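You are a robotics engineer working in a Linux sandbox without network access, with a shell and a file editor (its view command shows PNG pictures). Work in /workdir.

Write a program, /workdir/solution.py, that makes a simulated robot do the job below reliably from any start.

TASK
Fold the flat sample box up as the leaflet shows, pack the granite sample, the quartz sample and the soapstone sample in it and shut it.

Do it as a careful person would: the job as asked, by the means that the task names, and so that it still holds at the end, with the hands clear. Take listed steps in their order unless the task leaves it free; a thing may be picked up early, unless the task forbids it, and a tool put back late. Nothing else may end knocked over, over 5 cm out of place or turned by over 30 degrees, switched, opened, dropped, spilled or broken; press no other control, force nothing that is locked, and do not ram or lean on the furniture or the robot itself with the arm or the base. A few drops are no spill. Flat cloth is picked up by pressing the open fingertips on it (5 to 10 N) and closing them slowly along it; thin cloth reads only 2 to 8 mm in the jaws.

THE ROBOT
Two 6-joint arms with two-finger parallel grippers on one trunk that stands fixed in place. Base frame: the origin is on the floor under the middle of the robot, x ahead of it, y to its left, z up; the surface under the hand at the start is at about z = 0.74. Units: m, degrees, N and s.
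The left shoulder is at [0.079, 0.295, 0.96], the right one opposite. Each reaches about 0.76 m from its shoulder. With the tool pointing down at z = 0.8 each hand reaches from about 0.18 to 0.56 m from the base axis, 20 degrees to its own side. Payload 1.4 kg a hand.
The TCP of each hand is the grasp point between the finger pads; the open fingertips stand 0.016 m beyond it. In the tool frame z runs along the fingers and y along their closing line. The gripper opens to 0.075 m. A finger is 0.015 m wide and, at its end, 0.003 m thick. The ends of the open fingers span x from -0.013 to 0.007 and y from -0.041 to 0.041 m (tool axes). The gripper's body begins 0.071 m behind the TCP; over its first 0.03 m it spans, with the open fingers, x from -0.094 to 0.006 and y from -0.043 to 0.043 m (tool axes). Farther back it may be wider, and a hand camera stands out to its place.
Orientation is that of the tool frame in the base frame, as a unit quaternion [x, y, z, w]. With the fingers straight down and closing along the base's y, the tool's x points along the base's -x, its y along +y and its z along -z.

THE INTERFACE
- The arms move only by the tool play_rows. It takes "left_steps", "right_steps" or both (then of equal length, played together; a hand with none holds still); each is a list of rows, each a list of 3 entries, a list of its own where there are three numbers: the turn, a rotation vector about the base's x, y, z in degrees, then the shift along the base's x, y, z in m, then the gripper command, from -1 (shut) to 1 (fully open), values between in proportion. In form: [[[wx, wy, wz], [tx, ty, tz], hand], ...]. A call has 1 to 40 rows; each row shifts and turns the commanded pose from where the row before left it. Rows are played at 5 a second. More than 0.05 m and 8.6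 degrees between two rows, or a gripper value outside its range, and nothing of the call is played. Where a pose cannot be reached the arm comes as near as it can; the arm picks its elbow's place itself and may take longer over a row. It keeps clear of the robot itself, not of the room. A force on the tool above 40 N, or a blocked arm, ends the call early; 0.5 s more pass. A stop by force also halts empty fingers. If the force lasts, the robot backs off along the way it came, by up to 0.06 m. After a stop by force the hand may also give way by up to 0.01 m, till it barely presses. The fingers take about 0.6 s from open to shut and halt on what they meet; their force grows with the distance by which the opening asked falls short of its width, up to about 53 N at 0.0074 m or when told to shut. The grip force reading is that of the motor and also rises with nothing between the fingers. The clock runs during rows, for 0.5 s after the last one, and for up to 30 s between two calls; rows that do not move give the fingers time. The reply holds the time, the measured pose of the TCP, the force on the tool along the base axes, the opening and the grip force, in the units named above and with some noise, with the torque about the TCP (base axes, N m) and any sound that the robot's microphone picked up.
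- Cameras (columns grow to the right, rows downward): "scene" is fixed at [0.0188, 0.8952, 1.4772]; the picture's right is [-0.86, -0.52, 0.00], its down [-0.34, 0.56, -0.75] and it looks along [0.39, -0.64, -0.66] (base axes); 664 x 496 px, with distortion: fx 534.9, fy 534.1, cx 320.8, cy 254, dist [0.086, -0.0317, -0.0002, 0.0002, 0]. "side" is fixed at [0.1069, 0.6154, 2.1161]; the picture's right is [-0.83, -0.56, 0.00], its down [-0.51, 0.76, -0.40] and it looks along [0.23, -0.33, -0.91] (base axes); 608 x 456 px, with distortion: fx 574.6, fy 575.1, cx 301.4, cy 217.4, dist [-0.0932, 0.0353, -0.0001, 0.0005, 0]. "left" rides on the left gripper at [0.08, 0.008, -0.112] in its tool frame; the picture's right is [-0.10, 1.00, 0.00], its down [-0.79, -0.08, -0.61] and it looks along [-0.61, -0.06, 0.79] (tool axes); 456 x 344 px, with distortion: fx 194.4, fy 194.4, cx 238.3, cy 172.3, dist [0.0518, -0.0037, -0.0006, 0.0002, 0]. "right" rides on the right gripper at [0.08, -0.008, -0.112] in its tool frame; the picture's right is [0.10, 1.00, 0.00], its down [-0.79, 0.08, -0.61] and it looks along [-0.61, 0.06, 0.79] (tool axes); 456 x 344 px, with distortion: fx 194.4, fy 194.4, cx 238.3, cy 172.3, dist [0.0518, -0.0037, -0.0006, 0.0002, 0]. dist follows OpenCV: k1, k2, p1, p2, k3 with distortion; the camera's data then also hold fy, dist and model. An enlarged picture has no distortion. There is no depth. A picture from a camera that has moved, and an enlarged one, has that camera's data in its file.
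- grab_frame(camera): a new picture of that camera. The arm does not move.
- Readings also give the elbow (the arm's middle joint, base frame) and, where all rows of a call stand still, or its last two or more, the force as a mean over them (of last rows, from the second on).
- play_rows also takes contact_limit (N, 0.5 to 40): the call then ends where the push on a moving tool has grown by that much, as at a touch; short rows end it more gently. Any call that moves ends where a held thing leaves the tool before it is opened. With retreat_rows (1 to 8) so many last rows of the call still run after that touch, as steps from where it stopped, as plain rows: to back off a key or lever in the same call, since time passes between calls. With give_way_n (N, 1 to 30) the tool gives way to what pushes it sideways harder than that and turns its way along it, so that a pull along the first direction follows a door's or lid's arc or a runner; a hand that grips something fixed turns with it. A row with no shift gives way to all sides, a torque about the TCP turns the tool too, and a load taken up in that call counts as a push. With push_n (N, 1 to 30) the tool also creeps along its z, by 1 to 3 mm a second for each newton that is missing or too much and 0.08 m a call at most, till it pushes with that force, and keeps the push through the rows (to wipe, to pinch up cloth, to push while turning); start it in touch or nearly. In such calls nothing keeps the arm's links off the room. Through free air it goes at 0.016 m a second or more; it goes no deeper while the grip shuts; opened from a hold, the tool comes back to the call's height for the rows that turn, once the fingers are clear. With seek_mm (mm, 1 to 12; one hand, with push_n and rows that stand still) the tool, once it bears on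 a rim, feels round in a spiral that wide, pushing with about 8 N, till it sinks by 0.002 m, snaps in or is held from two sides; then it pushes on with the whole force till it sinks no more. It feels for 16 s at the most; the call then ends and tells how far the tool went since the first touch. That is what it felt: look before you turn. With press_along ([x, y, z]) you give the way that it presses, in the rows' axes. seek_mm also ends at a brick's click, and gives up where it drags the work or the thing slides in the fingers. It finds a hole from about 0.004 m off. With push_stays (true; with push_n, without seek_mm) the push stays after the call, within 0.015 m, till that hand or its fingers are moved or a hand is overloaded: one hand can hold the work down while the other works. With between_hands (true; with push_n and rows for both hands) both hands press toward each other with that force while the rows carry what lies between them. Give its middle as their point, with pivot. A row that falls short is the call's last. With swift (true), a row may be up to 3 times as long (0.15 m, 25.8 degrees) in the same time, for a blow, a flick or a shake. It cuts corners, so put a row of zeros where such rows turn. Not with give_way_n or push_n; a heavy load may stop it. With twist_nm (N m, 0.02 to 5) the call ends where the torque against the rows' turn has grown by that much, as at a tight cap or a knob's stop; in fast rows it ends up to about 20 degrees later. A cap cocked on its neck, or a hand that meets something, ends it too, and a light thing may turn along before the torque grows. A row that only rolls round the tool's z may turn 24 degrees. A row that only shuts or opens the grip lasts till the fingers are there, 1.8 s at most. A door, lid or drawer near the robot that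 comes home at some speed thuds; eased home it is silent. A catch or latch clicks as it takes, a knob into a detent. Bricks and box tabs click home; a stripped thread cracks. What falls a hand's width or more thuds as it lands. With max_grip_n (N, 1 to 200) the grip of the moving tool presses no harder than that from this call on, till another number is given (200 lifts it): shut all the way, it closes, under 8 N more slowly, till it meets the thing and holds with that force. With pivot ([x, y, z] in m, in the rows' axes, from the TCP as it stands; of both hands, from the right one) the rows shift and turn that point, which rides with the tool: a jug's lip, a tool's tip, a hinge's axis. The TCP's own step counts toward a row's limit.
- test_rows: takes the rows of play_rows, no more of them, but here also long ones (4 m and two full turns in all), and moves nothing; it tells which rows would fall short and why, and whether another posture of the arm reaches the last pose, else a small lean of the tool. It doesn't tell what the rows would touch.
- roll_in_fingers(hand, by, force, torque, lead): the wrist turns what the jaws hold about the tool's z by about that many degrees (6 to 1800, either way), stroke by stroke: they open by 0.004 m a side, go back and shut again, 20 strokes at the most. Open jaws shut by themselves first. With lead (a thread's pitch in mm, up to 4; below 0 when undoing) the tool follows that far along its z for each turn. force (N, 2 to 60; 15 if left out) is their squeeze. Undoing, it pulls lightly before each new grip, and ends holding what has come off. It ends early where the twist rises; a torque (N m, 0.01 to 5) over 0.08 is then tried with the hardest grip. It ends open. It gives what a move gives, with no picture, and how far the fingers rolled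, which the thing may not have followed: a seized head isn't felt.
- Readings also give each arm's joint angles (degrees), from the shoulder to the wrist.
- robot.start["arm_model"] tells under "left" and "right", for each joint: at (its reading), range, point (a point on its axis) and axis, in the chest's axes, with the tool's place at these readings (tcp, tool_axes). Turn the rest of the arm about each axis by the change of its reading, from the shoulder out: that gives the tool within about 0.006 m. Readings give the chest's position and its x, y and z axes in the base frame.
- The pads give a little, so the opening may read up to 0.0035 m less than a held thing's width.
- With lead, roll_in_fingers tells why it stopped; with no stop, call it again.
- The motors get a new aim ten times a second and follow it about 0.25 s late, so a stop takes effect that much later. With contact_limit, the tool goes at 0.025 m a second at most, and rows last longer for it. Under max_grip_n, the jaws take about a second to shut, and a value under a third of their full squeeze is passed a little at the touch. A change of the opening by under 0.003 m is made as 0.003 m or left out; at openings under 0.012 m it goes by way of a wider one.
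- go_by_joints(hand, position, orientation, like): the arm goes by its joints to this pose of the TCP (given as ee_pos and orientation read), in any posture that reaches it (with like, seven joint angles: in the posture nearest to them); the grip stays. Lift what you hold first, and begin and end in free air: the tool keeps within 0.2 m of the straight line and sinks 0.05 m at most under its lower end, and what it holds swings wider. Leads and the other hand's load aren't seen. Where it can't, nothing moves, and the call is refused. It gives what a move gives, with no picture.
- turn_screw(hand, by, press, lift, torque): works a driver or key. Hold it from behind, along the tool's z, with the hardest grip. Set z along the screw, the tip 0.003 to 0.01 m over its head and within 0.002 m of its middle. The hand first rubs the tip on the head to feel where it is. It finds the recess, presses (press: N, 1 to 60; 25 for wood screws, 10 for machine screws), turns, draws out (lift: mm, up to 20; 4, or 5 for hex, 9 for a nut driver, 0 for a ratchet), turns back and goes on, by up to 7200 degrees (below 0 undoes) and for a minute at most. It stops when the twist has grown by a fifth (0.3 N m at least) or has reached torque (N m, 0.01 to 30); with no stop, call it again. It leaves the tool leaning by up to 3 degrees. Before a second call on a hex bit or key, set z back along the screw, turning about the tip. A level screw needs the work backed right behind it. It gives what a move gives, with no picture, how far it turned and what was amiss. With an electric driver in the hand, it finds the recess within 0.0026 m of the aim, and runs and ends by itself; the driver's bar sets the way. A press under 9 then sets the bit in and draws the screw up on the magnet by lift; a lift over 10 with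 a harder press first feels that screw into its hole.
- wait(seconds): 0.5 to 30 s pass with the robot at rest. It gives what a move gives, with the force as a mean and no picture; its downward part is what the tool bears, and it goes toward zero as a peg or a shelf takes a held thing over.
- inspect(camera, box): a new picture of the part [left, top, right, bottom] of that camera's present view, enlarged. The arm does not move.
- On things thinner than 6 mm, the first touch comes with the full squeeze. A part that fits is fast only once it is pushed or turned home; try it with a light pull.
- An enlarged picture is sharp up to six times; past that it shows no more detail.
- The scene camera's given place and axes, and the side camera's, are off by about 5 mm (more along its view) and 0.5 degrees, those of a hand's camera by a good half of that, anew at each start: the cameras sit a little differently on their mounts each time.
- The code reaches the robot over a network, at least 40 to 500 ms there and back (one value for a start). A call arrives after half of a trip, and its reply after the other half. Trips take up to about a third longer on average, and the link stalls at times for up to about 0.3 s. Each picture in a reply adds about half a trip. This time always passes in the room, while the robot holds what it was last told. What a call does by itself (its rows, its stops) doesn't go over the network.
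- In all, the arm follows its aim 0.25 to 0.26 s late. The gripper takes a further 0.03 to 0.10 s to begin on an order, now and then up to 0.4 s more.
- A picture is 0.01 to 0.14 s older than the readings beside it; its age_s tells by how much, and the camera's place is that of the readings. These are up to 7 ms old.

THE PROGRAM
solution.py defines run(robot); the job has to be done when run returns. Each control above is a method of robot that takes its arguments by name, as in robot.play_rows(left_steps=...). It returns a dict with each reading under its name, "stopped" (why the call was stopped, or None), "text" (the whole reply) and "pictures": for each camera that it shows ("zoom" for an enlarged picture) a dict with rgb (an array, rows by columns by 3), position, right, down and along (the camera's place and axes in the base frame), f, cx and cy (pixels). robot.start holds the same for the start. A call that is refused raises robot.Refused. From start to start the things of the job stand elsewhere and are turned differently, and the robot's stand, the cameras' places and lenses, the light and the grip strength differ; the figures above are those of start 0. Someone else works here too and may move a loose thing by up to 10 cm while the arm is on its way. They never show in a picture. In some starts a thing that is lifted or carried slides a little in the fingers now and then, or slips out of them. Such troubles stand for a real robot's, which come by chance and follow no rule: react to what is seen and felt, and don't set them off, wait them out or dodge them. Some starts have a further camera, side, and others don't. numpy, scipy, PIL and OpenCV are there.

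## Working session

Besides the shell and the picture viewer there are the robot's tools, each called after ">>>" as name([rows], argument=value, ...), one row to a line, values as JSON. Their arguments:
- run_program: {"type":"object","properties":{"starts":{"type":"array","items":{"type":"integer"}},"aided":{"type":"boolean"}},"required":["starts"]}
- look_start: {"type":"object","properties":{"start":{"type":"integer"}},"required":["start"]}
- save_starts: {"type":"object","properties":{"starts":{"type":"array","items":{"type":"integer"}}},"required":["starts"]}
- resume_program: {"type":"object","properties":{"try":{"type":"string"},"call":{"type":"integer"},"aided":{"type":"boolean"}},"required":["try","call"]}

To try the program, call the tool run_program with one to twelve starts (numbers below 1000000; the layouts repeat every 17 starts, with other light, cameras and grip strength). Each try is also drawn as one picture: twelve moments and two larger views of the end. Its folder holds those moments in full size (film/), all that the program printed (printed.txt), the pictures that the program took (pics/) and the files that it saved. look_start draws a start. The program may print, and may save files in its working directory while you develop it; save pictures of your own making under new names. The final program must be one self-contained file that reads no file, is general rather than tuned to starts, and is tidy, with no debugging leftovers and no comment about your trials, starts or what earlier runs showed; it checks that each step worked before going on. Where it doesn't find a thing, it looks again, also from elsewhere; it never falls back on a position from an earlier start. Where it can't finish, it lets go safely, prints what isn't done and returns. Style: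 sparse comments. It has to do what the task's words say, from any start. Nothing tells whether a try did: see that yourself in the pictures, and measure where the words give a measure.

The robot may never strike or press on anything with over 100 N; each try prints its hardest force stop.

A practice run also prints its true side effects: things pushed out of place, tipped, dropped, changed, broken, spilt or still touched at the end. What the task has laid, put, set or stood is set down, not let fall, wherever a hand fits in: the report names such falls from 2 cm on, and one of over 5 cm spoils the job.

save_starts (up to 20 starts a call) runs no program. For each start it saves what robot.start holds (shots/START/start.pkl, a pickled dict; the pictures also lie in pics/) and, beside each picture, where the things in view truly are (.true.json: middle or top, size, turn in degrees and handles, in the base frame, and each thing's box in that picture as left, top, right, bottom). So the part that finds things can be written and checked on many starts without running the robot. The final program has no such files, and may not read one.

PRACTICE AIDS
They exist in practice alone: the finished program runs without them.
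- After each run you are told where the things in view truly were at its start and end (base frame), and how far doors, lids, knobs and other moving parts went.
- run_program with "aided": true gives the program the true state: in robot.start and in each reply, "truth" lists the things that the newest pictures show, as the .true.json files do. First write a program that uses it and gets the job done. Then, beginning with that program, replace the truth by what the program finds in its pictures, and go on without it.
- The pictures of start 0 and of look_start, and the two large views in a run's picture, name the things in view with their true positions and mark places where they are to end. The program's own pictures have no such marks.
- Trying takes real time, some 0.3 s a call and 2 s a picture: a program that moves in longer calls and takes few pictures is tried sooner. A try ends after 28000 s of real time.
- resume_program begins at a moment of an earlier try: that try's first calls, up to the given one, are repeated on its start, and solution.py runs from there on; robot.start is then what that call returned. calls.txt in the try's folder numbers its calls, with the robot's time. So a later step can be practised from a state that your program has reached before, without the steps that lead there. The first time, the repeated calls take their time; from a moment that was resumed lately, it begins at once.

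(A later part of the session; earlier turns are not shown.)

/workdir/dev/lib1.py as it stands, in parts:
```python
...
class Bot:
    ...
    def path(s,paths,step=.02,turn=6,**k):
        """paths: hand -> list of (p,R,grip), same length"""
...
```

>>> run_program(starts=[699993,717002,734003,751006,768007,785008,801996,818999,835995])

```text
start 699993: the program ran to its end; ended at 1744 s after 859 calls; force stops 0; side effects: none; picture: runs/137_start699993/film.png
truly, at the start (base frame, m): flat sample box middle [0.413, 0.115, 0.741], turned -102.0 degrees; granite sample middle [0.371, -0.132, 0.764], turned -4.0 degrees; flat sample box inside top [0.415, 0.114, 0.743], turned -102.0 degrees; quartz sample middle [0.449, -0.14, 0.764], turned -9.0 degrees; soapstone sample middle [0.527, -0.147, 0.764], turned -5.0 degrees; flat sample box front wall middle [0.312, 0.136, 0.741], turned to -0.0 degrees (shut 90.0, open 0.0); flat sample box wall top middle [0.288, 0.141, 0.741], turned to -0.0 degrees (shut 90.0, open 0.0); flat sample box inner wall middle [0.264, 0.146, 0.741], turned to 0.0 degrees (shut 90.0, open 0.0); flat sample box right front ear middle [0.286, 0.021, 0.741], turned to -0.0 degrees (shut 90.0, open 0.0); flat sample box left front ear middle [0.335, 0.252, 0.741], turned to -0.0 degrees (shut 90.0, open 0.0); stone sample board middle [0.449, -0.14, 0.747], turned -6.0 degrees; flat sample box right side middle [0.389, -0.001, 0.741], turned to 0.0 degrees (shut 90.0, open 0.0); flat sample box left side middle [0.438, 0.23, 0.741], turned to 0.0 degrees (shut 90.0, open 0.0); flat sample box back wall middle [0.514, 0.093, 0.741], turned to -0.0 degrees (shut 90.0, open 0.0); flat sample box right back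 ear middle [0.489, -0.022, 0.741], turned to 0.0 degrees (shut 90.0, open 0.0); flat sample box left back ear middle [0.538, 0.209, 0.741], turned to 0.0 degrees (shut 90.0, open 0.0)
truly, at the end (base frame, m): flat sample box middle [0.396, 0.317, 0.741], turned -172.0 degrees; granite sample middle [0.337, 0.304, 0.753], turned 7.0 degrees; flat sample box inside top [0.396, 0.316, 0.743], turned -172.0 degrees; quartz sample middle [0.449, 0.318, 0.753], turned 8.0 degrees; soapstone sample middle [0.392, 0.306, 0.753], turned 8.0 degrees; flat sample box wall top middle [0.385, 0.395, 0.784], turned to 94.0 degrees (shut 90.0, open 0.0); flat sample box front wall middle [0.385, 0.399, 0.763], turned to 89.4 degrees (shut 90.0, open 0.0); flat sample box inner wall middle [0.386, 0.392, 0.763], turned to 85.5 degrees (shut 90.0, open 0.0); stone sample board middle [0.449, -0.14, 0.747], turned -6.0 degrees; flat sample box lid flap middle [0.386, 0.387, 0.761], turned to 83.6 degrees (shut 90.0, open 0.0); flat sample box right side middle [0.3, 0.304, 0.763], turned to 89.8 degrees (shut 90.0, open 0.0); flat sample box right lid wing middle [0.306, 0.3, 0.765], turned to 91.0 degrees (shut 90.0, open 0.0); scrap tray middle [0.6, -0.345, 0.753], turned -90.0 degrees; flat sample box lid middle [0.397, 0.31, 0.781], turned to 95.3 degrees (shut 90.0, open 0.0); flat sample box left front ear middle [0.454, 0.405, 0.763], turned to 89.5 degrees (shut 90.0, open 0.0); flat sample box right back ear middle [0.335, 0.23, 0.763], turned to 89.3 degrees (shut 90.0, open 0.0)
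truly, parts that move: flat sample box front wall turns from 90 (shut) to 0 (open) degrees: -0 at the start, -0.1 to 90.9 on the way, 89.4 at the end; flat sample box wall top turns from 90 (shut) to 0 (open) degrees: -0 at the start, -0.3 to 98.4 on the way, 94 at the end; flat sample box inner wall turns from 90 (shut) to 0 (open) degrees: 0 at the start, -0.1 to 109.7 on the way, 85.5 at the end; flat sample box right front ear turns from 90 (shut) to 0 (open) degrees: -0 at the start, -18.4 to 156 on the way, 89.5 at the end; flat sample box left front ear turns from 90 (shut) to 0 (open) degrees: -0 at the start, -21 to 156.4 on the way, 89.5 at the end; flat sample box right side turns from 90 (shut) to 0 (open) degrees: 0 at the start, 0 to 142.8 on the way, 89.8 at the end; flat sample box left side turns from 90 (shut) to 0 (open) degrees: 0 at the start, 0 to 143.7 on the way, 89.8 at the end; flat sample box back wall turns from 90 (shut) to 0 (open) degrees: -0 at the start, -0 to 90.7 on the way, 87.2 at the end
The samples are packed and the box is shut.

start 717002: the program ran to its end; ended at 1531 s after 896 calls; force stops 0; side effects: none; picture: runs/137_start717002/film.png
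truly, at the start (base frame, m): flat sample box middle [0.441, 0.18, 0.741], turned -87.0 degrees; granite sample middle [0.319, -0.104, 0.764], turned -1.0 degrees; flat sample box inside top [0.443, 0.18, 0.743], turned -87.0 degrees; quartz sample middle [0.397, -0.108, 0.764], turned -6.0 degrees; soapstone sample middle [0.475, -0.112, 0.764], turned -2.0 degrees; flat sample box front wall middle [0.338, 0.175, 0.741], turned to -0.0 degrees (shut 90.0, open 0.0); flat sample box wall top middle [0.313, 0.174, 0.741], turned to -0.0 degrees (shut 90.0, open 0.0); flat sample box inner wall middle [0.289, 0.173, 0.741], turned to 0.0 degrees (shut 90.0, open 0.0); flat sample box left front ear middle [0.33, 0.293, 0.741], turned to -0.0 degrees (shut 90.0, open 0.0); flat sample box left side middle [0.436, 0.298, 0.741], turned to 0.0 degrees (shut 90.0, open 0.0); flat sample box right front ear middle [0.342, 0.057, 0.741], turned to -0.0 degrees (shut 90.0, open 0.0); flat sample box right side middle [0.447, 0.062, 0.741], turned to 0.0 degrees (shut 90.0, open 0.0); stone sample board middle [0.397, -0.108, 0.747], turned -3.0 degrees; flat sample box back wall middle [0.544, 0.185, 0.741], turned to -0.0 degrees (shut 90.0, open 0.0); flat sample box left back ear middle [0.538, 0.303, 0.741], turned to 0.0 degrees (shut 90.0, open 0.0); flat sample box right back ear middle [0.549, 0.067, 0.741], turned to 0.0 degrees (shut 90.0, open 0.0)
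truly, at the end (base frame, m): flat sample box middle [0.392, 0.318, 0.741], turned -178.0 degrees; granite sample middle [0.333, 0.307, 0.753], turned 2.0 degrees; flat sample box inside top [0.392, 0.316, 0.743], turned -178.0 degrees; quartz sample middle [0.449, 0.319, 0.753], turned 2.0 degrees; soapstone sample middle [0.39, 0.31, 0.753], turned 2.0 degrees; flat sample box wall top middle [0.389, 0.397, 0.784], turned to 91.0 degrees (shut 90.0, open 0.0); flat sample box front wall middle [0.389, 0.4, 0.763], turned to 89.3 degrees (shut 90.0, open 0.0); flat sample box right side middle [0.296, 0.314, 0.763], turned to 89.6 degrees (shut 90.0, open 0.0); flat sample box inner wall middle [0.389, 0.393, 0.763], turned to 88.1 degrees (shut 90.0, open 0.0); flat sample box right lid wing middle [0.3, 0.31, 0.765], turned to 88.1 degrees (shut 90.0, open 0.0); flat sample box lid flap middle [0.389, 0.388, 0.761], turned to 84.3 degrees (shut 90.0, open 0.0); flat sample box lid middle [0.392, 0.311, 0.781], turned to 95.2 degrees (shut 90.0, open 0.0); stone sample board middle [0.397, -0.108, 0.747], turned -3.0 degrees; flat sample box left front ear middle [0.459, 0.399, 0.763], turned to 89.5 degrees (shut 90.0, open 0.0); flat sample box right back ear middle [0.323, 0.237, 0.763], turned to 89.3 degrees (shut 90.0, open 0.0); scrap tray middle [0.6, -0.245, 0.753], turned -90.0 degrees
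truly, parts that move: flat sample box front wall turns from 90 (shut) to 0 (open) degrees: -0 at the start, -0 to 91.8 on the way, 89.3 at the end; flat sample box wall top turns from 90 (shut) to 0 (open) degrees: -0 at the start, -0.5 to 91 on the way, 91 at the end; flat sample box inner wall turns from 90 (shut) to 0 (open) degrees: 0 at the start, -0.2 to 109.2 on the way, 88.1 at the end; flat sample box left front ear turns from 90 (shut) to 0 (open) degrees: -0 at the start, -17.1 to 157.5 on the way, 89.5 at the end; flat sample box left side turns from 90 (shut) to 0 (open) degrees: 0 at the start, 0 to 142.3 on the way, 89.6 at the end; flat sample box right front ear turns from 90 (shut) to 0 (open) degrees: -0 at the start, -19.8 to 152.6 on the way, 89.5 at the end; flat sample box right side turns from 90 (shut) to 0 (open) degrees: 0 at the start, 0 to 143.3 on the way, 89.6 at the end; flat sample box back wall turns from 90 (shut) to 0 (open) degrees: -0 at the start, -0.6 to 90.7 on the way, 87.2 at the end
The samples are packed and the box is shut.

start 734003: the program ran to its end; ended at 1338 s after 690 calls; force stops 0; side effects: none; picture: runs/137_start734003/film.png
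truly, at the start (base frame, m): flat sample box middle [0.335, 0.148, 0.741], turned -2.0 degrees; granite sample middle [0.385, -0.128, 0.764], turned -137.0 degrees; flat sample box inside top [0.335, 0.15, 0.743], turned -2.0 degrees; quartz sample middle [0.325, -0.178, 0.764], turned -142.0 degrees; soapstone sample middle [0.266, -0.229, 0.764], turned -138.0 degrees; flat sample box front wall middle [0.332, 0.045, 0.741], turned to -0.0 degrees (shut 90.0, open 0.0); flat sample box wall top middle [0.332, 0.02, 0.741], turned to -0.0 degrees (shut 90.0, open 0.0); flat sample box inner wall middle [0.331, -0.004, 0.741], turned to 0.0 degrees (shut 90.0, open 0.0); flat sample box left front ear middle [0.214, 0.046, 0.741], turned to -0.0 degrees (shut 90.0, open 0.0); flat sample box left side middle [0.217, 0.151, 0.741], turned to 0.0 degrees (shut 90.0, open 0.0); stone sample board middle [0.325, -0.178, 0.747], turned -139.0 degrees; flat sample box right front ear middle [0.45, 0.039, 0.741], turned to -0.0 degrees (shut 90.0, open 0.0); flat sample box right side middle [0.454, 0.145, 0.741], turned to 0.0 degrees (shut 90.0, open 0.0); flat sample box back wall middle [0.338, 0.251, 0.741], turned to -0.0 degrees (shut 90.0, open 0.0); flat sample box left back ear middle [0.221, 0.254, 0.741], turned to 0.0 degrees (shut 90.0, open 0.0); flat sample box right back ear middle [0.456, 0.247, 0.741], turned to 0.0 degrees (shut 90.0, open 0.0)
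truly, at the end (base frame, m): flat sample box middle [0.383, 0.316, 0.741], turned -176.0 degrees; granite sample middle [0.325, 0.302, 0.753], turned -177.0 degrees; flat sample box inside top [0.383, 0.314, 0.743], turned -176.0 degrees; quartz sample middle [0.434, 0.317, 0.753], turned -175.0 degrees; soapstone sample middle [0.382, 0.309, 0.753], turned -175.0 degrees; flat sample box right front ear middle [0.308, 0.388, 0.763], turned to 89.5 degrees (shut 90.0, open 0.0); stone sample board middle [0.325, -0.178, 0.747], turned -140.0 degrees; flat sample box wall top middle [0.377, 0.394, 0.784], turned to 92.6 degrees (shut 90.0, open 0.0); flat sample box front wall middle [0.377, 0.397, 0.763], turned to 89.3 degrees (shut 90.0, open 0.0); flat sample box inner wall middle [0.378, 0.39, 0.763], turned to 86.5 degrees (shut 90.0, open 0.0); flat sample box lid flap middle [0.378, 0.386, 0.761], turned to 84.5 degrees (shut 90.0, open 0.0); flat sample box right side middle [0.287, 0.308, 0.763], turned to 89.6 degrees (shut 90.0, open 0.0); scrap tray middle [0.55, -0.295, 0.753], turned -90.0 degrees; flat sample box right lid wing middle [0.292, 0.304, 0.765], turned to 88.9 degrees (shut 90.0, open 0.0); flat sample box lid middle [0.384, 0.309, 0.781], turned to 95.1 degrees (shut 90.0, open 0.0); flat sample box right back ear middle [0.317, 0.232, 0.763], turned to 89.3 degrees (shut 90.0, open 0.0)
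truly, parts that move: flat sample box front wall turns from 90 (shut) to 0 (open) degrees: -0 at the start, -0 to 90.7 on the way, 89.3 at the end; flat sample box wall top turns from 90 (shut) to 0 (open) degrees: -0 at the start, -1.2 to 92.7 on the way, 92.6 at the end; flat sample box inner wall turns from 90 (shut) to 0 (open) degrees: 0 at the start, -0.9 to 110.5 on the way, 86.5 at the end; flat sample box left front ear turns from 90 (shut) to 0 (open) degrees: -0 at the start, -17 to 156.3 on the way, 89.5 at the end; flat sample box left side turns from 90 (shut) to 0 (open) degrees: 0 at the start, 0 to 144.1 on the way, 89.6 at the end; flat sample box right front ear turns from 90 (shut) to 0 (open) degrees: -0 at the start, -17.7 to 158.7 on the way, 89.5 at the end; flat sample box right side turns from 90 (shut) to 0 (open) degrees: 0 at the start, 0 to 144.5 on the way, 89.6 at the end; flat sample box back wall turns from 90 (shut) to 0 (open) degrees: -0 at the start, -0.1 to 90.7 on the way, 87.4 at the end
The samples are packed and the box is shut.

start 751006: the program ran to its end; ended at 1386 s after 715 calls; force stops 0; side effects: none; picture: runs/137_start751006/film.png
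truly, at the start (base frame, m): flat sample box middle [0.324, 0.172, 0.741], turned 37.0 degrees; granite sample middle [0.321, -0.306, 0.764], turned 71.0 degrees; flat sample box inside top [0.323, 0.173, 0.743], turned 37.0 degrees; quartz sample middle [0.349, -0.233, 0.764], turned 66.0 degrees; soapstone sample middle [0.377, -0.16, 0.764], turned 70.0 degrees; stone sample board middle [0.349, -0.233, 0.747], turned 69.0 degrees; flat sample box front wall middle [0.386, 0.089, 0.741], turned to -0.0 degrees (shut 90.0, open 0.0); flat sample box left side middle [0.23, 0.101, 0.741], turned to 0.0 degrees (shut 90.0, open 0.0); flat sample box wall top middle [0.401, 0.069, 0.741], turned to -0.0 degrees (shut 90.0, open 0.0); flat sample box left front ear middle [0.293, 0.017, 0.741], turned to 0.0 degrees (shut 90.0, open 0.0); flat sample box inner wall middle [0.416, 0.049, 0.741], turned to 0.0 degrees (shut 90.0, open 0.0); flat sample box back wall middle [0.263, 0.254, 0.741], turned to -0.0 degrees (shut 90.0, open 0.0); flat sample box left back ear middle [0.168, 0.183, 0.741], turned to 0.0 degrees (shut 90.0, open 0.0); flat sample box right side middle [0.419, 0.242, 0.741], turned to 0.0 degrees (shut 90.0, open 0.0); flat sample box right front ear middle [0.482, 0.158, 0.741], turned to -0.0 degrees (shut 90.0, open 0.0); flat sample box right back ear middle [0.357, 0.324, 0.741], turned to 0.0 degrees (shut 90.0, open 0.0)
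truly, at the end (base frame, m): flat sample box middle [0.375, 0.316, 0.741], turned 178.0 degrees; flat sample box inside top [0.375, 0.314, 0.743], turned 178.0 degrees; quartz sample middle [0.425, 0.306, 0.753], turned -2.0 degrees; soapstone sample middle [0.364, 0.316, 0.753], turned -2.0 degrees; stone sample board middle [0.349, -0.233, 0.747], turned 69.0 degrees; flat sample box right front ear middle [0.308, 0.396, 0.763], turned to 89.5 degrees (shut 90.0, open 0.0); flat sample box wall top middle [0.377, 0.395, 0.784], turned to 94.9 degrees (shut 90.0, open 0.0); flat sample box right side middle [0.279, 0.319, 0.763], turned to 89.8 degrees (shut 90.0, open 0.0); flat sample box front wall middle [0.378, 0.398, 0.763], turned to 89.3 degrees (shut 90.0, open 0.0); flat sample box right lid wing middle [0.283, 0.314, 0.766], turned to 89.6 degrees (shut 90.0, open 0.0); flat sample box inner wall middle [0.377, 0.391, 0.763], turned to 84.1 degrees (shut 90.0, open 0.0); flat sample box lid flap middle [0.377, 0.386, 0.763], turned to 85.1 degrees (shut 90.0, open 0.0); scrap tray middle [0.55, -0.345, 0.753], turned -90.0 degrees; flat sample box lid middle [0.375, 0.309, 0.782], turned to 94.4 degrees (shut 90.0, open 0.0); flat sample box left front ear middle [0.447, 0.392, 0.763], turned to 89.5 degrees (shut 90.0, open 0.0); flat sample box right back ear middle [0.301, 0.24, 0.763], turned to 89.6 degrees (shut 90.0, open 0.0)
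truly, parts that move: flat sample box front wall turns from 90 (shut) to 0 (open) degrees: -0 at the start, -0 to 90.8 on the way, 89.3 at the end; flat sample box left side turns from 90 (shut) to 0 (open) degrees: 0 at the start, -0.1 to 140 on the way, 89.8 at the end; flat sample box wall top turns from 90 (shut) to 0 (open) degrees: -0 at the start, -1.3 to 98.2 on the way, 94.9 at the end; flat sample box left front ear turns from 90 (shut) to 0 (open) degrees: 0 at the start, -7.8 to 155.2 on the way, 89.5 at the end; flat sample box inner wall turns from 90 (shut) to 0 (open) degrees: 0 at the start, -1 to 110.1 on the way, 84.1 at the end; flat sample box back wall turns from 90 (shut) to 0 (open) degrees: -0 at the start, -0.2 to 90.8 on the way, 87.2 at the end; flat sample box left back ear turns from 90 (shut) to 0 (open) degrees: 0 at the start, -8.1 to 153 on the way, 92.3 at the end; flat sample box right side turns from 90 (shut) to 0 (open) degrees: 0 at the start, 0 to 142.2 on the way, 89.8 at the end
The samples are packed and the box is shut.

start 768007: the program ran to its end; ended at 1574 s after 782 calls; force stops 0; side effects: none; picture: runs/137_start768007/film.png
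truly, at the start (base frame, m): flat sample box middle [0.413, 0.222, 0.741], turned -80.0 degrees; granite sample middle [0.405, -0.034, 0.764], turned 12.0 degrees; flat sample box inside top [0.414, 0.222, 0.743], turned -80.0 degrees; quartz sample middle [0.482, -0.02, 0.764], turned 7.0 degrees; soapstone sample middle [0.558, -0.006, 0.764], turned 11.0 degrees; flat sample box wall top middle [0.286, 0.2, 0.741], turned to -0.0 degrees (shut 90.0, open 0.0); flat sample box inner wall middle [0.262, 0.196, 0.741], turned to 0.0 degrees (shut 90.0, open 0.0); flat sample box front wall middle [0.311, 0.204, 0.741], turned to -0.0 degrees (shut 90.0, open 0.0); flat sample box right front ear middle [0.329, 0.088, 0.741], turned to -0.0 degrees (shut 90.0, open 0.0); flat sample box left front ear middle [0.289, 0.32, 0.741], turned to -0.0 degrees (shut 90.0, open 0.0); flat sample box right side middle [0.433, 0.106, 0.741], turned to 0.0 degrees (shut 90.0, open 0.0); stone sample board middle [0.482, -0.02, 0.747], turned 10.0 degrees; flat sample box left side middle [0.392, 0.338, 0.741], turned to 0.0 degrees (shut 90.0, open 0.0); flat sample box back wall middle [0.514, 0.24, 0.741], turned to -0.0 degrees (shut 90.0, open 0.0); flat sample box right back ear middle [0.534, 0.124, 0.741], turned to 0.0 degrees (shut 90.0, open 0.0); flat sample box left back ear middle [0.493, 0.356, 0.741], turned to 0.0 degrees (shut 90.0, open 0.0)
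truly, at the end (base frame, m): flat sample box middle [0.387, 0.362, 0.741], turned 180.0 degrees; flat sample box inside top [0.387, 0.36, 0.743], turned 180.0 degrees; quartz sample middle [0.443, 0.356, 0.753], turned 0.0 degrees; soapstone sample middle [0.385, 0.352, 0.753], turned -1.0 degrees; flat sample box right front ear middle [0.318, 0.441, 0.763], turned to 89.6 degrees (shut 90.0, open 0.0); flat sample box wall top middle [0.388, 0.44, 0.784], turned to 94.2 degrees (shut 90.0, open 0.0); flat sample box right side middle [0.291, 0.362, 0.763], turned to 89.9 degrees (shut 90.0, open 0.0); flat sample box right lid wing middle [0.295, 0.357, 0.765], turned to 90.3 degrees (shut 90.0, open 0.0); flat sample box front wall middle [0.388, 0.444, 0.763], turned to 89.4 degrees (shut 90.0, open 0.0); flat sample box inner wall middle [0.388, 0.437, 0.763], turned to 86.3 degrees (shut 90.0, open 0.0); flat sample box lid flap middle [0.387, 0.432, 0.761], turned to 82.5 degrees (shut 90.0, open 0.0); flat sample box lid middle [0.387, 0.355, 0.781], turned to 95.2 degrees (shut 90.0, open 0.0); flat sample box right back ear middle [0.314, 0.284, 0.763], turned to 89.3 degrees (shut 90.0, open 0.0); flat sample box left front ear middle [0.457, 0.44, 0.763], turned to 89.5 degrees (shut 90.0, open 0.0); flat sample box back wall middle [0.387, 0.279, 0.763], turned to 87.2 degrees (shut 90.0, open 0.0); scrap tray middle [0.6, -0.195, 0.753], turned -90.0 degrees
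truly, parts that move: flat sample box wall top turns from 90 (shut) to 0 (open) degrees: -0 at the start, -0.4 to 98.2 on the way, 94.2 at the end; flat sample box inner wall turns from 90 (shut) to 0 (open) degrees: 0 at the start, -0.1 to 109.1 on the way, 86.3 at the end; flat sample box front wall turns from 90 (shut) to 0 (open) degrees: -0 at the start, -0 to 91.5 on the way, 89.4 at the end; flat sample box right front ear turns from 90 (shut) to 0 (open) degrees: -0 at the start, -31.2 to 151.1 on the way, 89.6 at the end; flat sample box left front ear turns from 90 (shut) to 0 (open) degrees: -0 at the start, -16.5 to 155.7 on the way, 89.5 at the end; flat sample box right side turns from 90 (shut) to 0 (open) degrees: 0 at the start, 0 to 149.4 on the way, 89.9 at the end; flat sample box left side turns from 90 (shut) to 0 (open) degrees: 0 at the start, 0 to 142 on the way, 89.7 at the end; flat sample box back wall turns from 90 (shut) to 0 (open) degrees: -0 at the start, -0.9 to 91.2 on the way, 87.2 at the end
The samples are packed and the box is shut.

start 785008: the program ran to its end; ended at 1782 s after 937 calls; force stops 0; side effects: none; picture: runs/137_start785008/film.png
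truly, at the start (base frame, m): flat sample box middle [0.44, 0.229, 0.741], turned -119.0 degrees; granite sample middle [0.399, -0.015, 0.764], turned -107.0 degrees; flat sample box inside top [0.442, 0.228, 0.743], turned -119.0 degrees; quartz sample middle [0.374, -0.088, 0.764], turned -112.0 degrees; soapstone sample middle [0.349, -0.162, 0.764], turned -108.0 degrees; flat sample box right front ear middle [0.291, 0.176, 0.741], turned to -0.0 degrees (shut 90.0, open 0.0); flat sample box front wall middle [0.35, 0.279, 0.741], turned to -0.0 degrees (shut 90.0, open 0.0); flat sample box right side middle [0.384, 0.126, 0.741], turned to 0.0 degrees (shut 90.0, open 0.0); stone sample board middle [0.374, -0.088, 0.747], turned -109.0 degrees; flat sample box wall top middle [0.328, 0.291, 0.741], turned to -0.0 degrees (shut 90.0, open 0.0); flat sample box inner wall middle [0.307, 0.302, 0.741], turned to 0.0 degrees (shut 90.0, open 0.0); flat sample box right back ear middle [0.474, 0.077, 0.741], turned to 0.0 degrees (shut 90.0, open 0.0); flat sample box back wall middle [0.531, 0.18, 0.741], turned to -0.0 degrees (shut 90.0, open 0.0); flat sample box left front ear middle [0.405, 0.383, 0.741], turned to -0.0 degrees (shut 90.0, open 0.0); flat sample box left side middle [0.497, 0.333, 0.741], turned to 0.0 degrees (shut 90.0, open 0.0); flat sample box left back ear middle [0.587, 0.284, 0.741], turned to 0.0 degrees (shut 90.0, open 0.0)
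truly, at the end (base frame, m): flat sample box middle [0.383, 0.364, 0.741], turned 177.0 degrees; granite sample middle [0.328, 0.363, 0.753], turned 178.0 degrees; flat sample box inside top [0.383, 0.363, 0.743], turned 177.0 degrees; quartz sample middle [0.434, 0.347, 0.753], turned 177.0 degrees; soapstone sample middle [0.381, 0.353, 0.753], turned 177.0 degrees; flat sample box right side middle [0.287, 0.369, 0.763], turned to 89.7 degrees (shut 90.0, open 0.0); flat sample box wall top middle [0.387, 0.443, 0.784], turned to 93.9 degrees (shut 90.0, open 0.0); flat sample box right lid wing middle [0.291, 0.364, 0.765], turned to 89.3 degrees (shut 90.0, open 0.0); flat sample box front wall middle [0.388, 0.446, 0.763], turned to 89.3 degrees (shut 90.0, open 0.0); flat sample box inner wall middle [0.387, 0.439, 0.763], turned to 85.2 degrees (shut 90.0, open 0.0); flat sample box lid flap middle [0.387, 0.434, 0.761], turned to 84.2 degrees (shut 90.0, open 0.0); flat sample box lid middle [0.383, 0.357, 0.781], turned to 95.3 degrees (shut 90.0, open 0.0); flat sample box right back ear middle [0.307, 0.29, 0.763], turned to 89.3 degrees (shut 90.0, open 0.0); stone sample board middle [0.374, -0.089, 0.747], turned -109.0 degrees; flat sample box left front ear middle [0.457, 0.439, 0.763], turned to 89.5 degrees (shut 90.0, open 0.0); scrap tray middle [0.6, -0.245, 0.753], turned -90.0 degrees
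truly, parts that move: flat sample box right front ear turns from 90 (shut) to 0 (open) degrees: -0 at the start, -17.9 to 150.8 on the way, 89.5 at the end; flat sample box front wall turns from 90 (shut) to 0 (open) degrees: -0 at the start, -0.1 to 90.9 on the way, 89.3 at the end; flat sample box right side turns from 90 (shut) to 0 (open) degrees: 0 at the start, 0 to 142.6 on the way, 89.7 at the end; flat sample box wall top turns from 90 (shut) to 0 (open) degrees: -0 at the start, -0.2 to 98.5 on the way, 93.9 at the end; flat sample box inner wall turns from 90 (shut) to 0 (open) degrees: 0 at the start, 0 to 109 on the way, 85.2 at the end; flat sample box right back ear turns from 90 (shut) to 0 (open) degrees: 0 at the start, -17.9 to 159.1 on the way, 89.3 at the end; flat sample box back wall turns from 90 (shut) to 0 (open) degrees: -0 at the start, -0.3 to 90.8 on the way, 87.2 at the end; flat sample box left front ear turns from 90 (shut) to 0 (open) degrees: -0 at the start, -22 to 157.7 on the way, 89.5 at the end
The samples are packed and the box is shut.

start 801996: the program ran to its end; ended at 1591 s after 868 calls; force stops 2, the hardest at 44 N; side effects: none; picture: runs/137_start801996/film.png
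truly, at the start (base frame, m): flat sample box middle [0.419, 0.265, 0.741], turned -108.0 degrees; granite sample middle [0.484, -0.012, 0.764], turned -104.0 degrees; flat sample box inside top [0.42, 0.264, 0.743], turned -108.0 degrees; quartz sample middle [0.462, -0.086, 0.764], turned -109.0 degrees; soapstone sample middle [0.441, -0.161, 0.764], turned -105.0 degrees; stone sample board middle [0.462, -0.086, 0.747], turned -106.0 degrees; flat sample box right front ear middle [0.282, 0.185, 0.741], turned to -0.0 degrees (shut 90.0, open 0.0); flat sample box right side middle [0.383, 0.152, 0.741], turned to 0.0 degrees (shut 90.0, open 0.0); flat sample box front wall middle [0.32, 0.296, 0.741], turned to -0.0 degrees (shut 90.0, open 0.0); flat sample box wall top middle [0.297, 0.304, 0.741], turned to -0.0 degrees (shut 90.0, open 0.0); flat sample box inner wall middle [0.273, 0.311, 0.741], turned to -0.0 degrees (shut 90.0, open 0.0); flat sample box right back ear middle [0.48, 0.121, 0.741], turned to 0.0 degrees (shut 90.0, open 0.0); flat sample box left front ear middle [0.354, 0.409, 0.741], turned to -0.0 degrees (shut 90.0, open 0.0); flat sample box back wall middle [0.517, 0.233, 0.741], turned to -0.0 degrees (shut 90.0, open 0.0); flat sample box left side middle [0.455, 0.377, 0.741], turned to 0.0 degrees (shut 90.0, open 0.0); flat sample box right lid wing middle [0.58, 0.099, 0.741], turned to 0.0 degrees (shut 90.0, open 0.0)
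truly, at the end (base frame, m): flat sample box middle [0.382, 0.351, 0.741], turned -176.0 degrees; granite sample middle [0.326, 0.341, 0.753], turned 4.0 degrees; flat sample box inside top [0.382, 0.349, 0.743], turned -176.0 degrees; quartz sample middle [0.433, 0.346, 0.753], turned -176.0 degrees; soapstone sample middle [0.382, 0.347, 0.753], turned -175.0 degrees; flat sample box right front ear middle [0.307, 0.424, 0.763], turned to 89.6 degrees (shut 90.0, open 0.0); flat sample box wall top middle [0.376, 0.429, 0.784], turned to 94.6 degrees (shut 90.0, open 0.0); flat sample box front wall middle [0.376, 0.433, 0.763], turned to 89.4 degrees (shut 90.0, open 0.0); flat sample box inner wall middle [0.377, 0.426, 0.763], turned to 85.5 degrees (shut 90.0, open 0.0); flat sample box right side middle [0.286, 0.344, 0.763], turned to 90.5 degrees (shut 90.0, open 0.0); flat sample box lid flap middle [0.377, 0.421, 0.761], turned to 82.9 degrees (shut 90.0, open 0.0); flat sample box right lid wing middle [0.291, 0.339, 0.765], turned to 89.4 degrees (shut 90.0, open 0.0); flat sample box lid middle [0.383, 0.344, 0.781], turned to 95.3 degrees (shut 90.0, open 0.0); stone sample board middle [0.463, -0.091, 0.747], turned -106.0 degrees; flat sample box left front ear middle [0.446, 0.434, 0.763], turned to 89.6 degrees (shut 90.0, open 0.0); flat sample box right back ear middle [0.316, 0.267, 0.763], turned to 89.4 degrees (shut 90.0, open 0.0)
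truly, parts that move: flat sample box right front ear turns from 90 (shut) to 0 (open) degrees: -0 at the start, -19.3 to 154.5 on the way, 89.6 at the end; flat sample box right side turns from 90 (shut) to 0 (open) degrees: 0 at the start, 0 to 143 on the way, 90.5 at the end; flat sample box front wall turns from 90 (shut) to 0 (open) degrees: -0 at the start, -5.7 to 91.6 on the way, 89.4 at the end; flat sample box wall top turns from 90 (shut) to 0 (open) degrees: -0 at the start, -0.4 to 98.9 on the way, 94.6 at the end; flat sample box inner wall turns from 90 (shut) to 0 (open) degrees: -0 at the start, -0.1 to 109.7 on the way, 85.5 at the end; flat sample box right back ear turns from 90 (shut) to 0 (open) degrees: 0 at the start, -19.3 to 155.7 on the way, 89.4 at the end; flat sample box left front ear turns from 90 (shut) to 0 (open) degrees: -0 at the start, -19.7 to 167.5 on the way, 89.6 at the end; flat sample box back wall turns from 90 (shut) to 0 (open) degrees: -0 at the start, -0.2 to 90.7 on the way, 87.2 at the end
The samples are packed and the box is shut.

start 818999: the program ran to its end; ended at 1172 s after 677 calls; force stops 0; side effects: none; picture: runs/137_start818999/film.png
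truly, at the start (base frame, m): flat sample box middle [0.379, 0.18, 0.741], turned -76.0 degrees; granite sample middle [0.416, -0.199, 0.764], turned 114.0 degrees; flat sample box inside top [0.38, 0.18, 0.743], turned -76.0 degrees; quartz sample middle [0.388, -0.126, 0.764], turned 109.0 degrees; soapstone sample middle [0.359, -0.054, 0.764], turned 113.0 degrees; stone sample board middle [0.388, -0.126, 0.747], turned 112.0 degrees; flat sample box front wall middle [0.279, 0.154, 0.741], turned to -0.0 degrees (shut 90.0, open 0.0); flat sample box wall top middle [0.255, 0.148, 0.741], turned to -0.0 degrees (shut 90.0, open 0.0); flat sample box left side middle [0.349, 0.295, 0.741], turned to 0.0 degrees (shut 90.0, open 0.0); flat sample box back wall middle [0.479, 0.206, 0.741], turned to -0.0 degrees (shut 90.0, open 0.0); flat sample box inner wall middle [0.231, 0.142, 0.741], turned to 0.0 degrees (shut 90.0, open 0.0); flat sample box left front ear middle [0.247, 0.268, 0.741], turned to -0.0 degrees (shut 90.0, open 0.0); flat sample box right side middle [0.408, 0.066, 0.741], turned to 0.0 degrees (shut 90.0, open 0.0); flat sample box right front ear middle [0.306, 0.04, 0.741], turned to -0.0 degrees (shut 90.0, open 0.0); flat sample box left back ear middle [0.449, 0.32, 0.741], turned to 0.0 degrees (shut 90.0, open 0.0); flat sample box right back ear middle [0.507, 0.091, 0.741], turned to 0.0 degrees (shut 90.0, open 0.0)
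truly, at the end (base frame, m): flat sample box middle [0.388, 0.332, 0.741], turned -177.0 degrees; granite sample middle [0.33, 0.317, 0.753], turned 4.0 degrees; flat sample box inside top [0.388, 0.33, 0.743], turned -177.0 degrees; quartz sample middle [0.441, 0.326, 0.753], turned -177.0 degrees; soapstone sample middle [0.384, 0.329, 0.753], turned -177.0 degrees; flat sample box wall top middle [0.383, 0.41, 0.784], turned to 95.0 degrees (shut 90.0, open 0.0); flat sample box front wall middle [0.383, 0.414, 0.763], turned to 89.3 degrees (shut 90.0, open 0.0); flat sample box right side middle [0.291, 0.326, 0.763], turned to 89.8 degrees (shut 90.0, open 0.0); flat sample box right lid wing middle [0.296, 0.322, 0.767], turned to 91.4 degrees (shut 90.0, open 0.0); flat sample box lid flap middle [0.383, 0.402, 0.766], turned to 86.0 degrees (shut 90.0, open 0.0); flat sample box inner wall middle [0.383, 0.406, 0.763], turned to 84.1 degrees (shut 90.0, open 0.0); stone sample board middle [0.388, -0.126, 0.747], turned 112.0 degrees; flat sample box lid middle [0.388, 0.325, 0.784], turned to 93.5 degrees (shut 90.0, open 0.0); flat sample box left front ear middle [0.452, 0.414, 0.763], turned to 89.5 degrees (shut 90.0, open 0.0); flat sample box right back ear middle [0.32, 0.249, 0.763], turned to 89.3 degrees (shut 90.0, open 0.0); scrap tray middle [0.6, -0.195, 0.753], turned -90.0 degrees
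truly, parts that move: flat sample box front wall turns from 90 (shut) to 0 (open) degrees: -0 at the start, -0 to 91.5 on the way, 89.3 at the end; flat sample box wall top turns from 90 (shut) to 0 (open) degrees: -0 at the start, -0.2 to 98.2 on the way, 95 at the end; flat sample box left side turns from 90 (shut) to 0 (open) degrees: 0 at the start, 0 to 138.8 on the way, 89.8 at the end; flat sample box back wall turns from 90 (shut) to 0 (open) degrees: -0 at the start, -0.7 to 90.7 on the way, 87.1 at the end; flat sample box inner wall turns from 90 (shut) to 0 (open) degrees: 0 at the start, -0.1 to 111.3 on the way, 84.1 at the end; flat sample box left front ear turns from 90 (shut) to 0 (open) degrees: -0 at the start, -9.1 to 155.6 on the way, 89.5 at the end; flat sample box right side turns from 90 (shut) to 0 (open) degrees: 0 at the start, 0 to 141.4 on the way, 89.8 at the end; flat sample box right front ear turns from 90 (shut) to 0 (open) degrees: -0 at the start, -14.6 to 153 on the way, 89.5 at the end
The samples are packed and the box is shut.

start 835995: the program ran to its end; ended at 1560 s after 804 calls; force stops 0; side effects: none; picture: runs/137_start835995/film.png
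truly, at the start (base frame, m): flat sample box middle [0.399, 0.19, 0.741], turned -104.0 degrees; granite sample middle [0.432, -0.013, 0.764], turned -92.0 degrees; flat sample box inside top [0.4, 0.19, 0.743], turned -104.0 degrees; quartz sample middle [0.427, -0.091, 0.764], turned -97.0 degrees; soapstone sample middle [0.422, -0.169, 0.764], turned -93.0 degrees; flat sample box right front ear middle [0.268, 0.101, 0.741], turned to -0.0 degrees (shut 90.0, open 0.0); flat sample box front wall middle [0.299, 0.215, 0.741], turned to -0.0 degrees (shut 90.0, open 0.0); flat sample box wall top middle [0.274, 0.221, 0.741], turned to -0.0 degrees (shut 90.0, open 0.0); flat sample box right side middle [0.37, 0.075, 0.741], turned to 0.0 degrees (shut 90.0, open 0.0); flat sample box inner wall middle [0.251, 0.227, 0.741], turned to -0.0 degrees (shut 90.0, open 0.0); stone sample board middle [0.427, -0.091, 0.747], turned -94.0 degrees; flat sample box right back ear middle [0.47, 0.051, 0.741], turned to 0.0 degrees (shut 90.0, open 0.0); flat sample box left front ear middle [0.325, 0.33, 0.741], turned to 0.0 degrees (shut 90.0, open 0.0); flat sample box back wall middle [0.499, 0.165, 0.741], turned to -0.0 degrees (shut 90.0, open 0.0); flat sample box left side middle [0.427, 0.305, 0.741], turned to 0.0 degrees (shut 90.0, open 0.0); flat sample box left back ear middle [0.527, 0.28, 0.741], turned to 0.0 degrees (shut 90.0, open 0.0)
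truly, at the end (base frame, m): flat sample box middle [0.378, 0.354, 0.741], turned -177.0 degrees; granite sample middle [0.323, 0.349, 0.753], turned -177.0 degrees; flat sample box inside top [0.378, 0.353, 0.743], turned -177.0 degrees; quartz sample middle [0.433, 0.353, 0.753], turned -178.0 degrees; soapstone sample middle [0.376, 0.349, 0.753], turned 4.0 degrees; flat sample box right front ear middle [0.305, 0.429, 0.763], turned to 89.6 degrees (shut 90.0, open 0.0); flat sample box wall top middle [0.374, 0.433, 0.784], turned to 94.9 degrees (shut 90.0, open 0.0); flat sample box right side middle [0.282, 0.349, 0.763], turned to 91.0 degrees (shut 90.0, open 0.0); flat sample box front wall middle [0.374, 0.436, 0.763], turned to 89.4 degrees (shut 90.0, open 0.0); flat sample box right lid wing middle [0.286, 0.345, 0.765], turned to 89.3 degrees (shut 90.0, open 0.0); flat sample box inner wall middle [0.374, 0.429, 0.763], turned to 84.1 degrees (shut 90.0, open 0.0); flat sample box lid flap middle [0.375, 0.424, 0.761], turned to 84.3 degrees (shut 90.0, open 0.0); flat sample box lid middle [0.379, 0.347, 0.781], turned to 95.2 degrees (shut 90.0, open 0.0); flat sample box left front ear middle [0.444, 0.436, 0.763], turned to 89.5 degrees (shut 90.0, open 0.0); flat sample box right back ear middle [0.311, 0.272, 0.762], turned to 89.4 degrees (shut 90.0, open 0.0); stone sample board middle [0.427, -0.092, 0.747], turned -94.0 degrees
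truly, parts that move: flat sample box right front ear turns from 90 (shut) to 0 (open) degrees: -0 at the start, -18.2 to 151.1 on the way, 89.6 at the end; flat sample box front wall turns from 90 (shut) to 0 (open) degrees: -0 at the start, -0 to 91.6 on the way, 89.4 at the end; flat sample box wall top turns from 90 (shut) to 0 (open) degrees: -0 at the start, -0.1 to 98.8 on the way, 94.9 at the end; flat sample box right side turns from 90 (shut) to 0 (open) degrees: 0 at the start, 0 to 142.6 on the way, 91 at the end; flat sample box inner wall turns from 90 (shut) to 0 (open) degrees: -0 at the start, -0 to 109.9 on the way, 84.1 at the end; flat sample box right back ear turns from 90 (shut) to 0 (open) degrees: 0 at the start, -18.2 to 158.5 on the way, 89.4 at the end; flat sample box left front ear turns from 90 (shut) to 0 (open) degrees: 0 at the start, -21.2 to 160.5 on the way, 89.5 at the end; flat sample box back wall turns from 90 (shut) to 0 (open) degrees: -0 at the start, -0.3 to 90.7 on the way, 87.2 at the end
The samples are packed and the box is shut.
```

```bash
cd /workdir; cmp solution.py /tmp/cand.py && python3 dev/lint.py; grep -c "dbg\|truth\|pickle\|open(" solution.py
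```

```text
unused ['run']
attr never read []
2364 lines; longest [125, 125, 125, 125, 125] over120 24 over130 0
0
```

```bash
cd /workdir; cmp solution.py /tmp/cand.py && echo same; python3 - <<'E'
import glob,os
from PIL import Image
im=Image.new('RGB',(1500,1125))
for i,r in enumerate(['137_start751006','137_start768007','134_start555532']):
    fs=sorted(glob.glob('runs/%s/pics/*_zoom.png'%r),key=lambda f:int(os.path.basename(f).split('_')[0]))
    pick=[fs[-9],fs[-6],fs[-2]]
    print(r,[os.path.basename(f) for f in pick])
    for j,f in enumerate(pick):
        p=Image.open(f).convert('RGB'); p.thumbnail((500,375)); im.paste(p,(500*j,375*i))
im.save('/tmp/o2.png')
E
```

```text
same
137_start751006 ['640_zoom.png', '693_zoom.png', '776_zoom.png']
137_start768007 ['713_zoom.png', '764_zoom.png', '843_zoom.png']
134_start555532 ['904_zoom.png', '994_zoom.png', '1038_zoom.png']
```

View /tmp/o2.png

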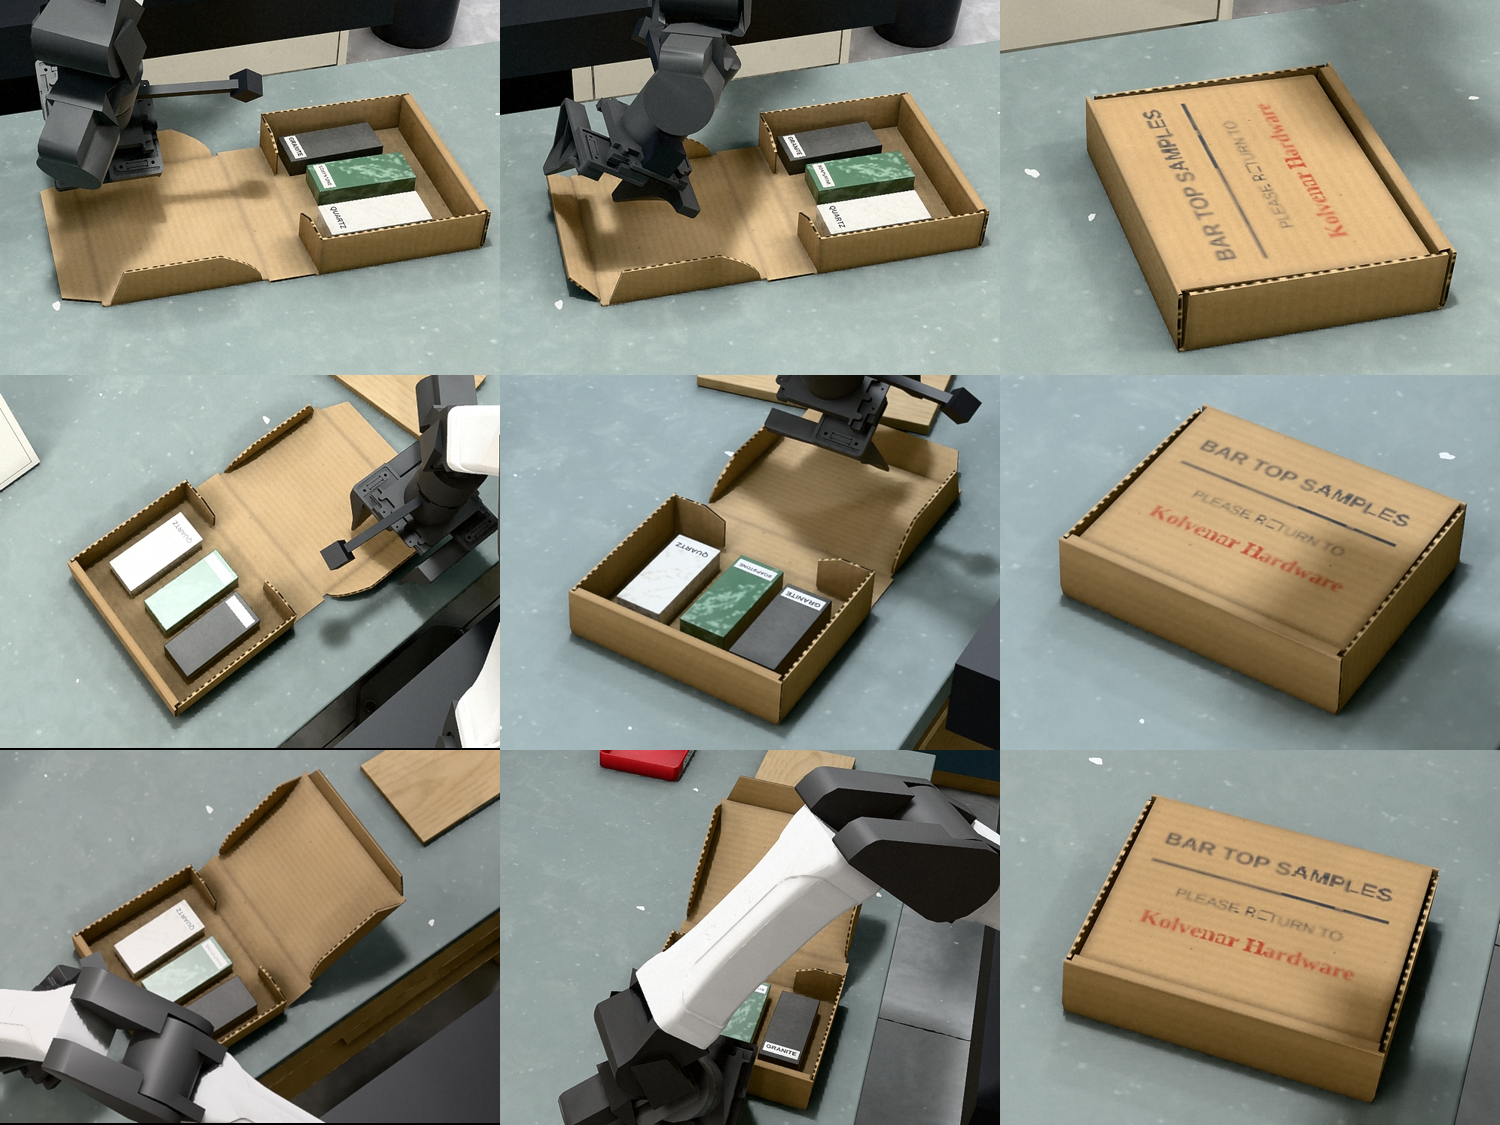

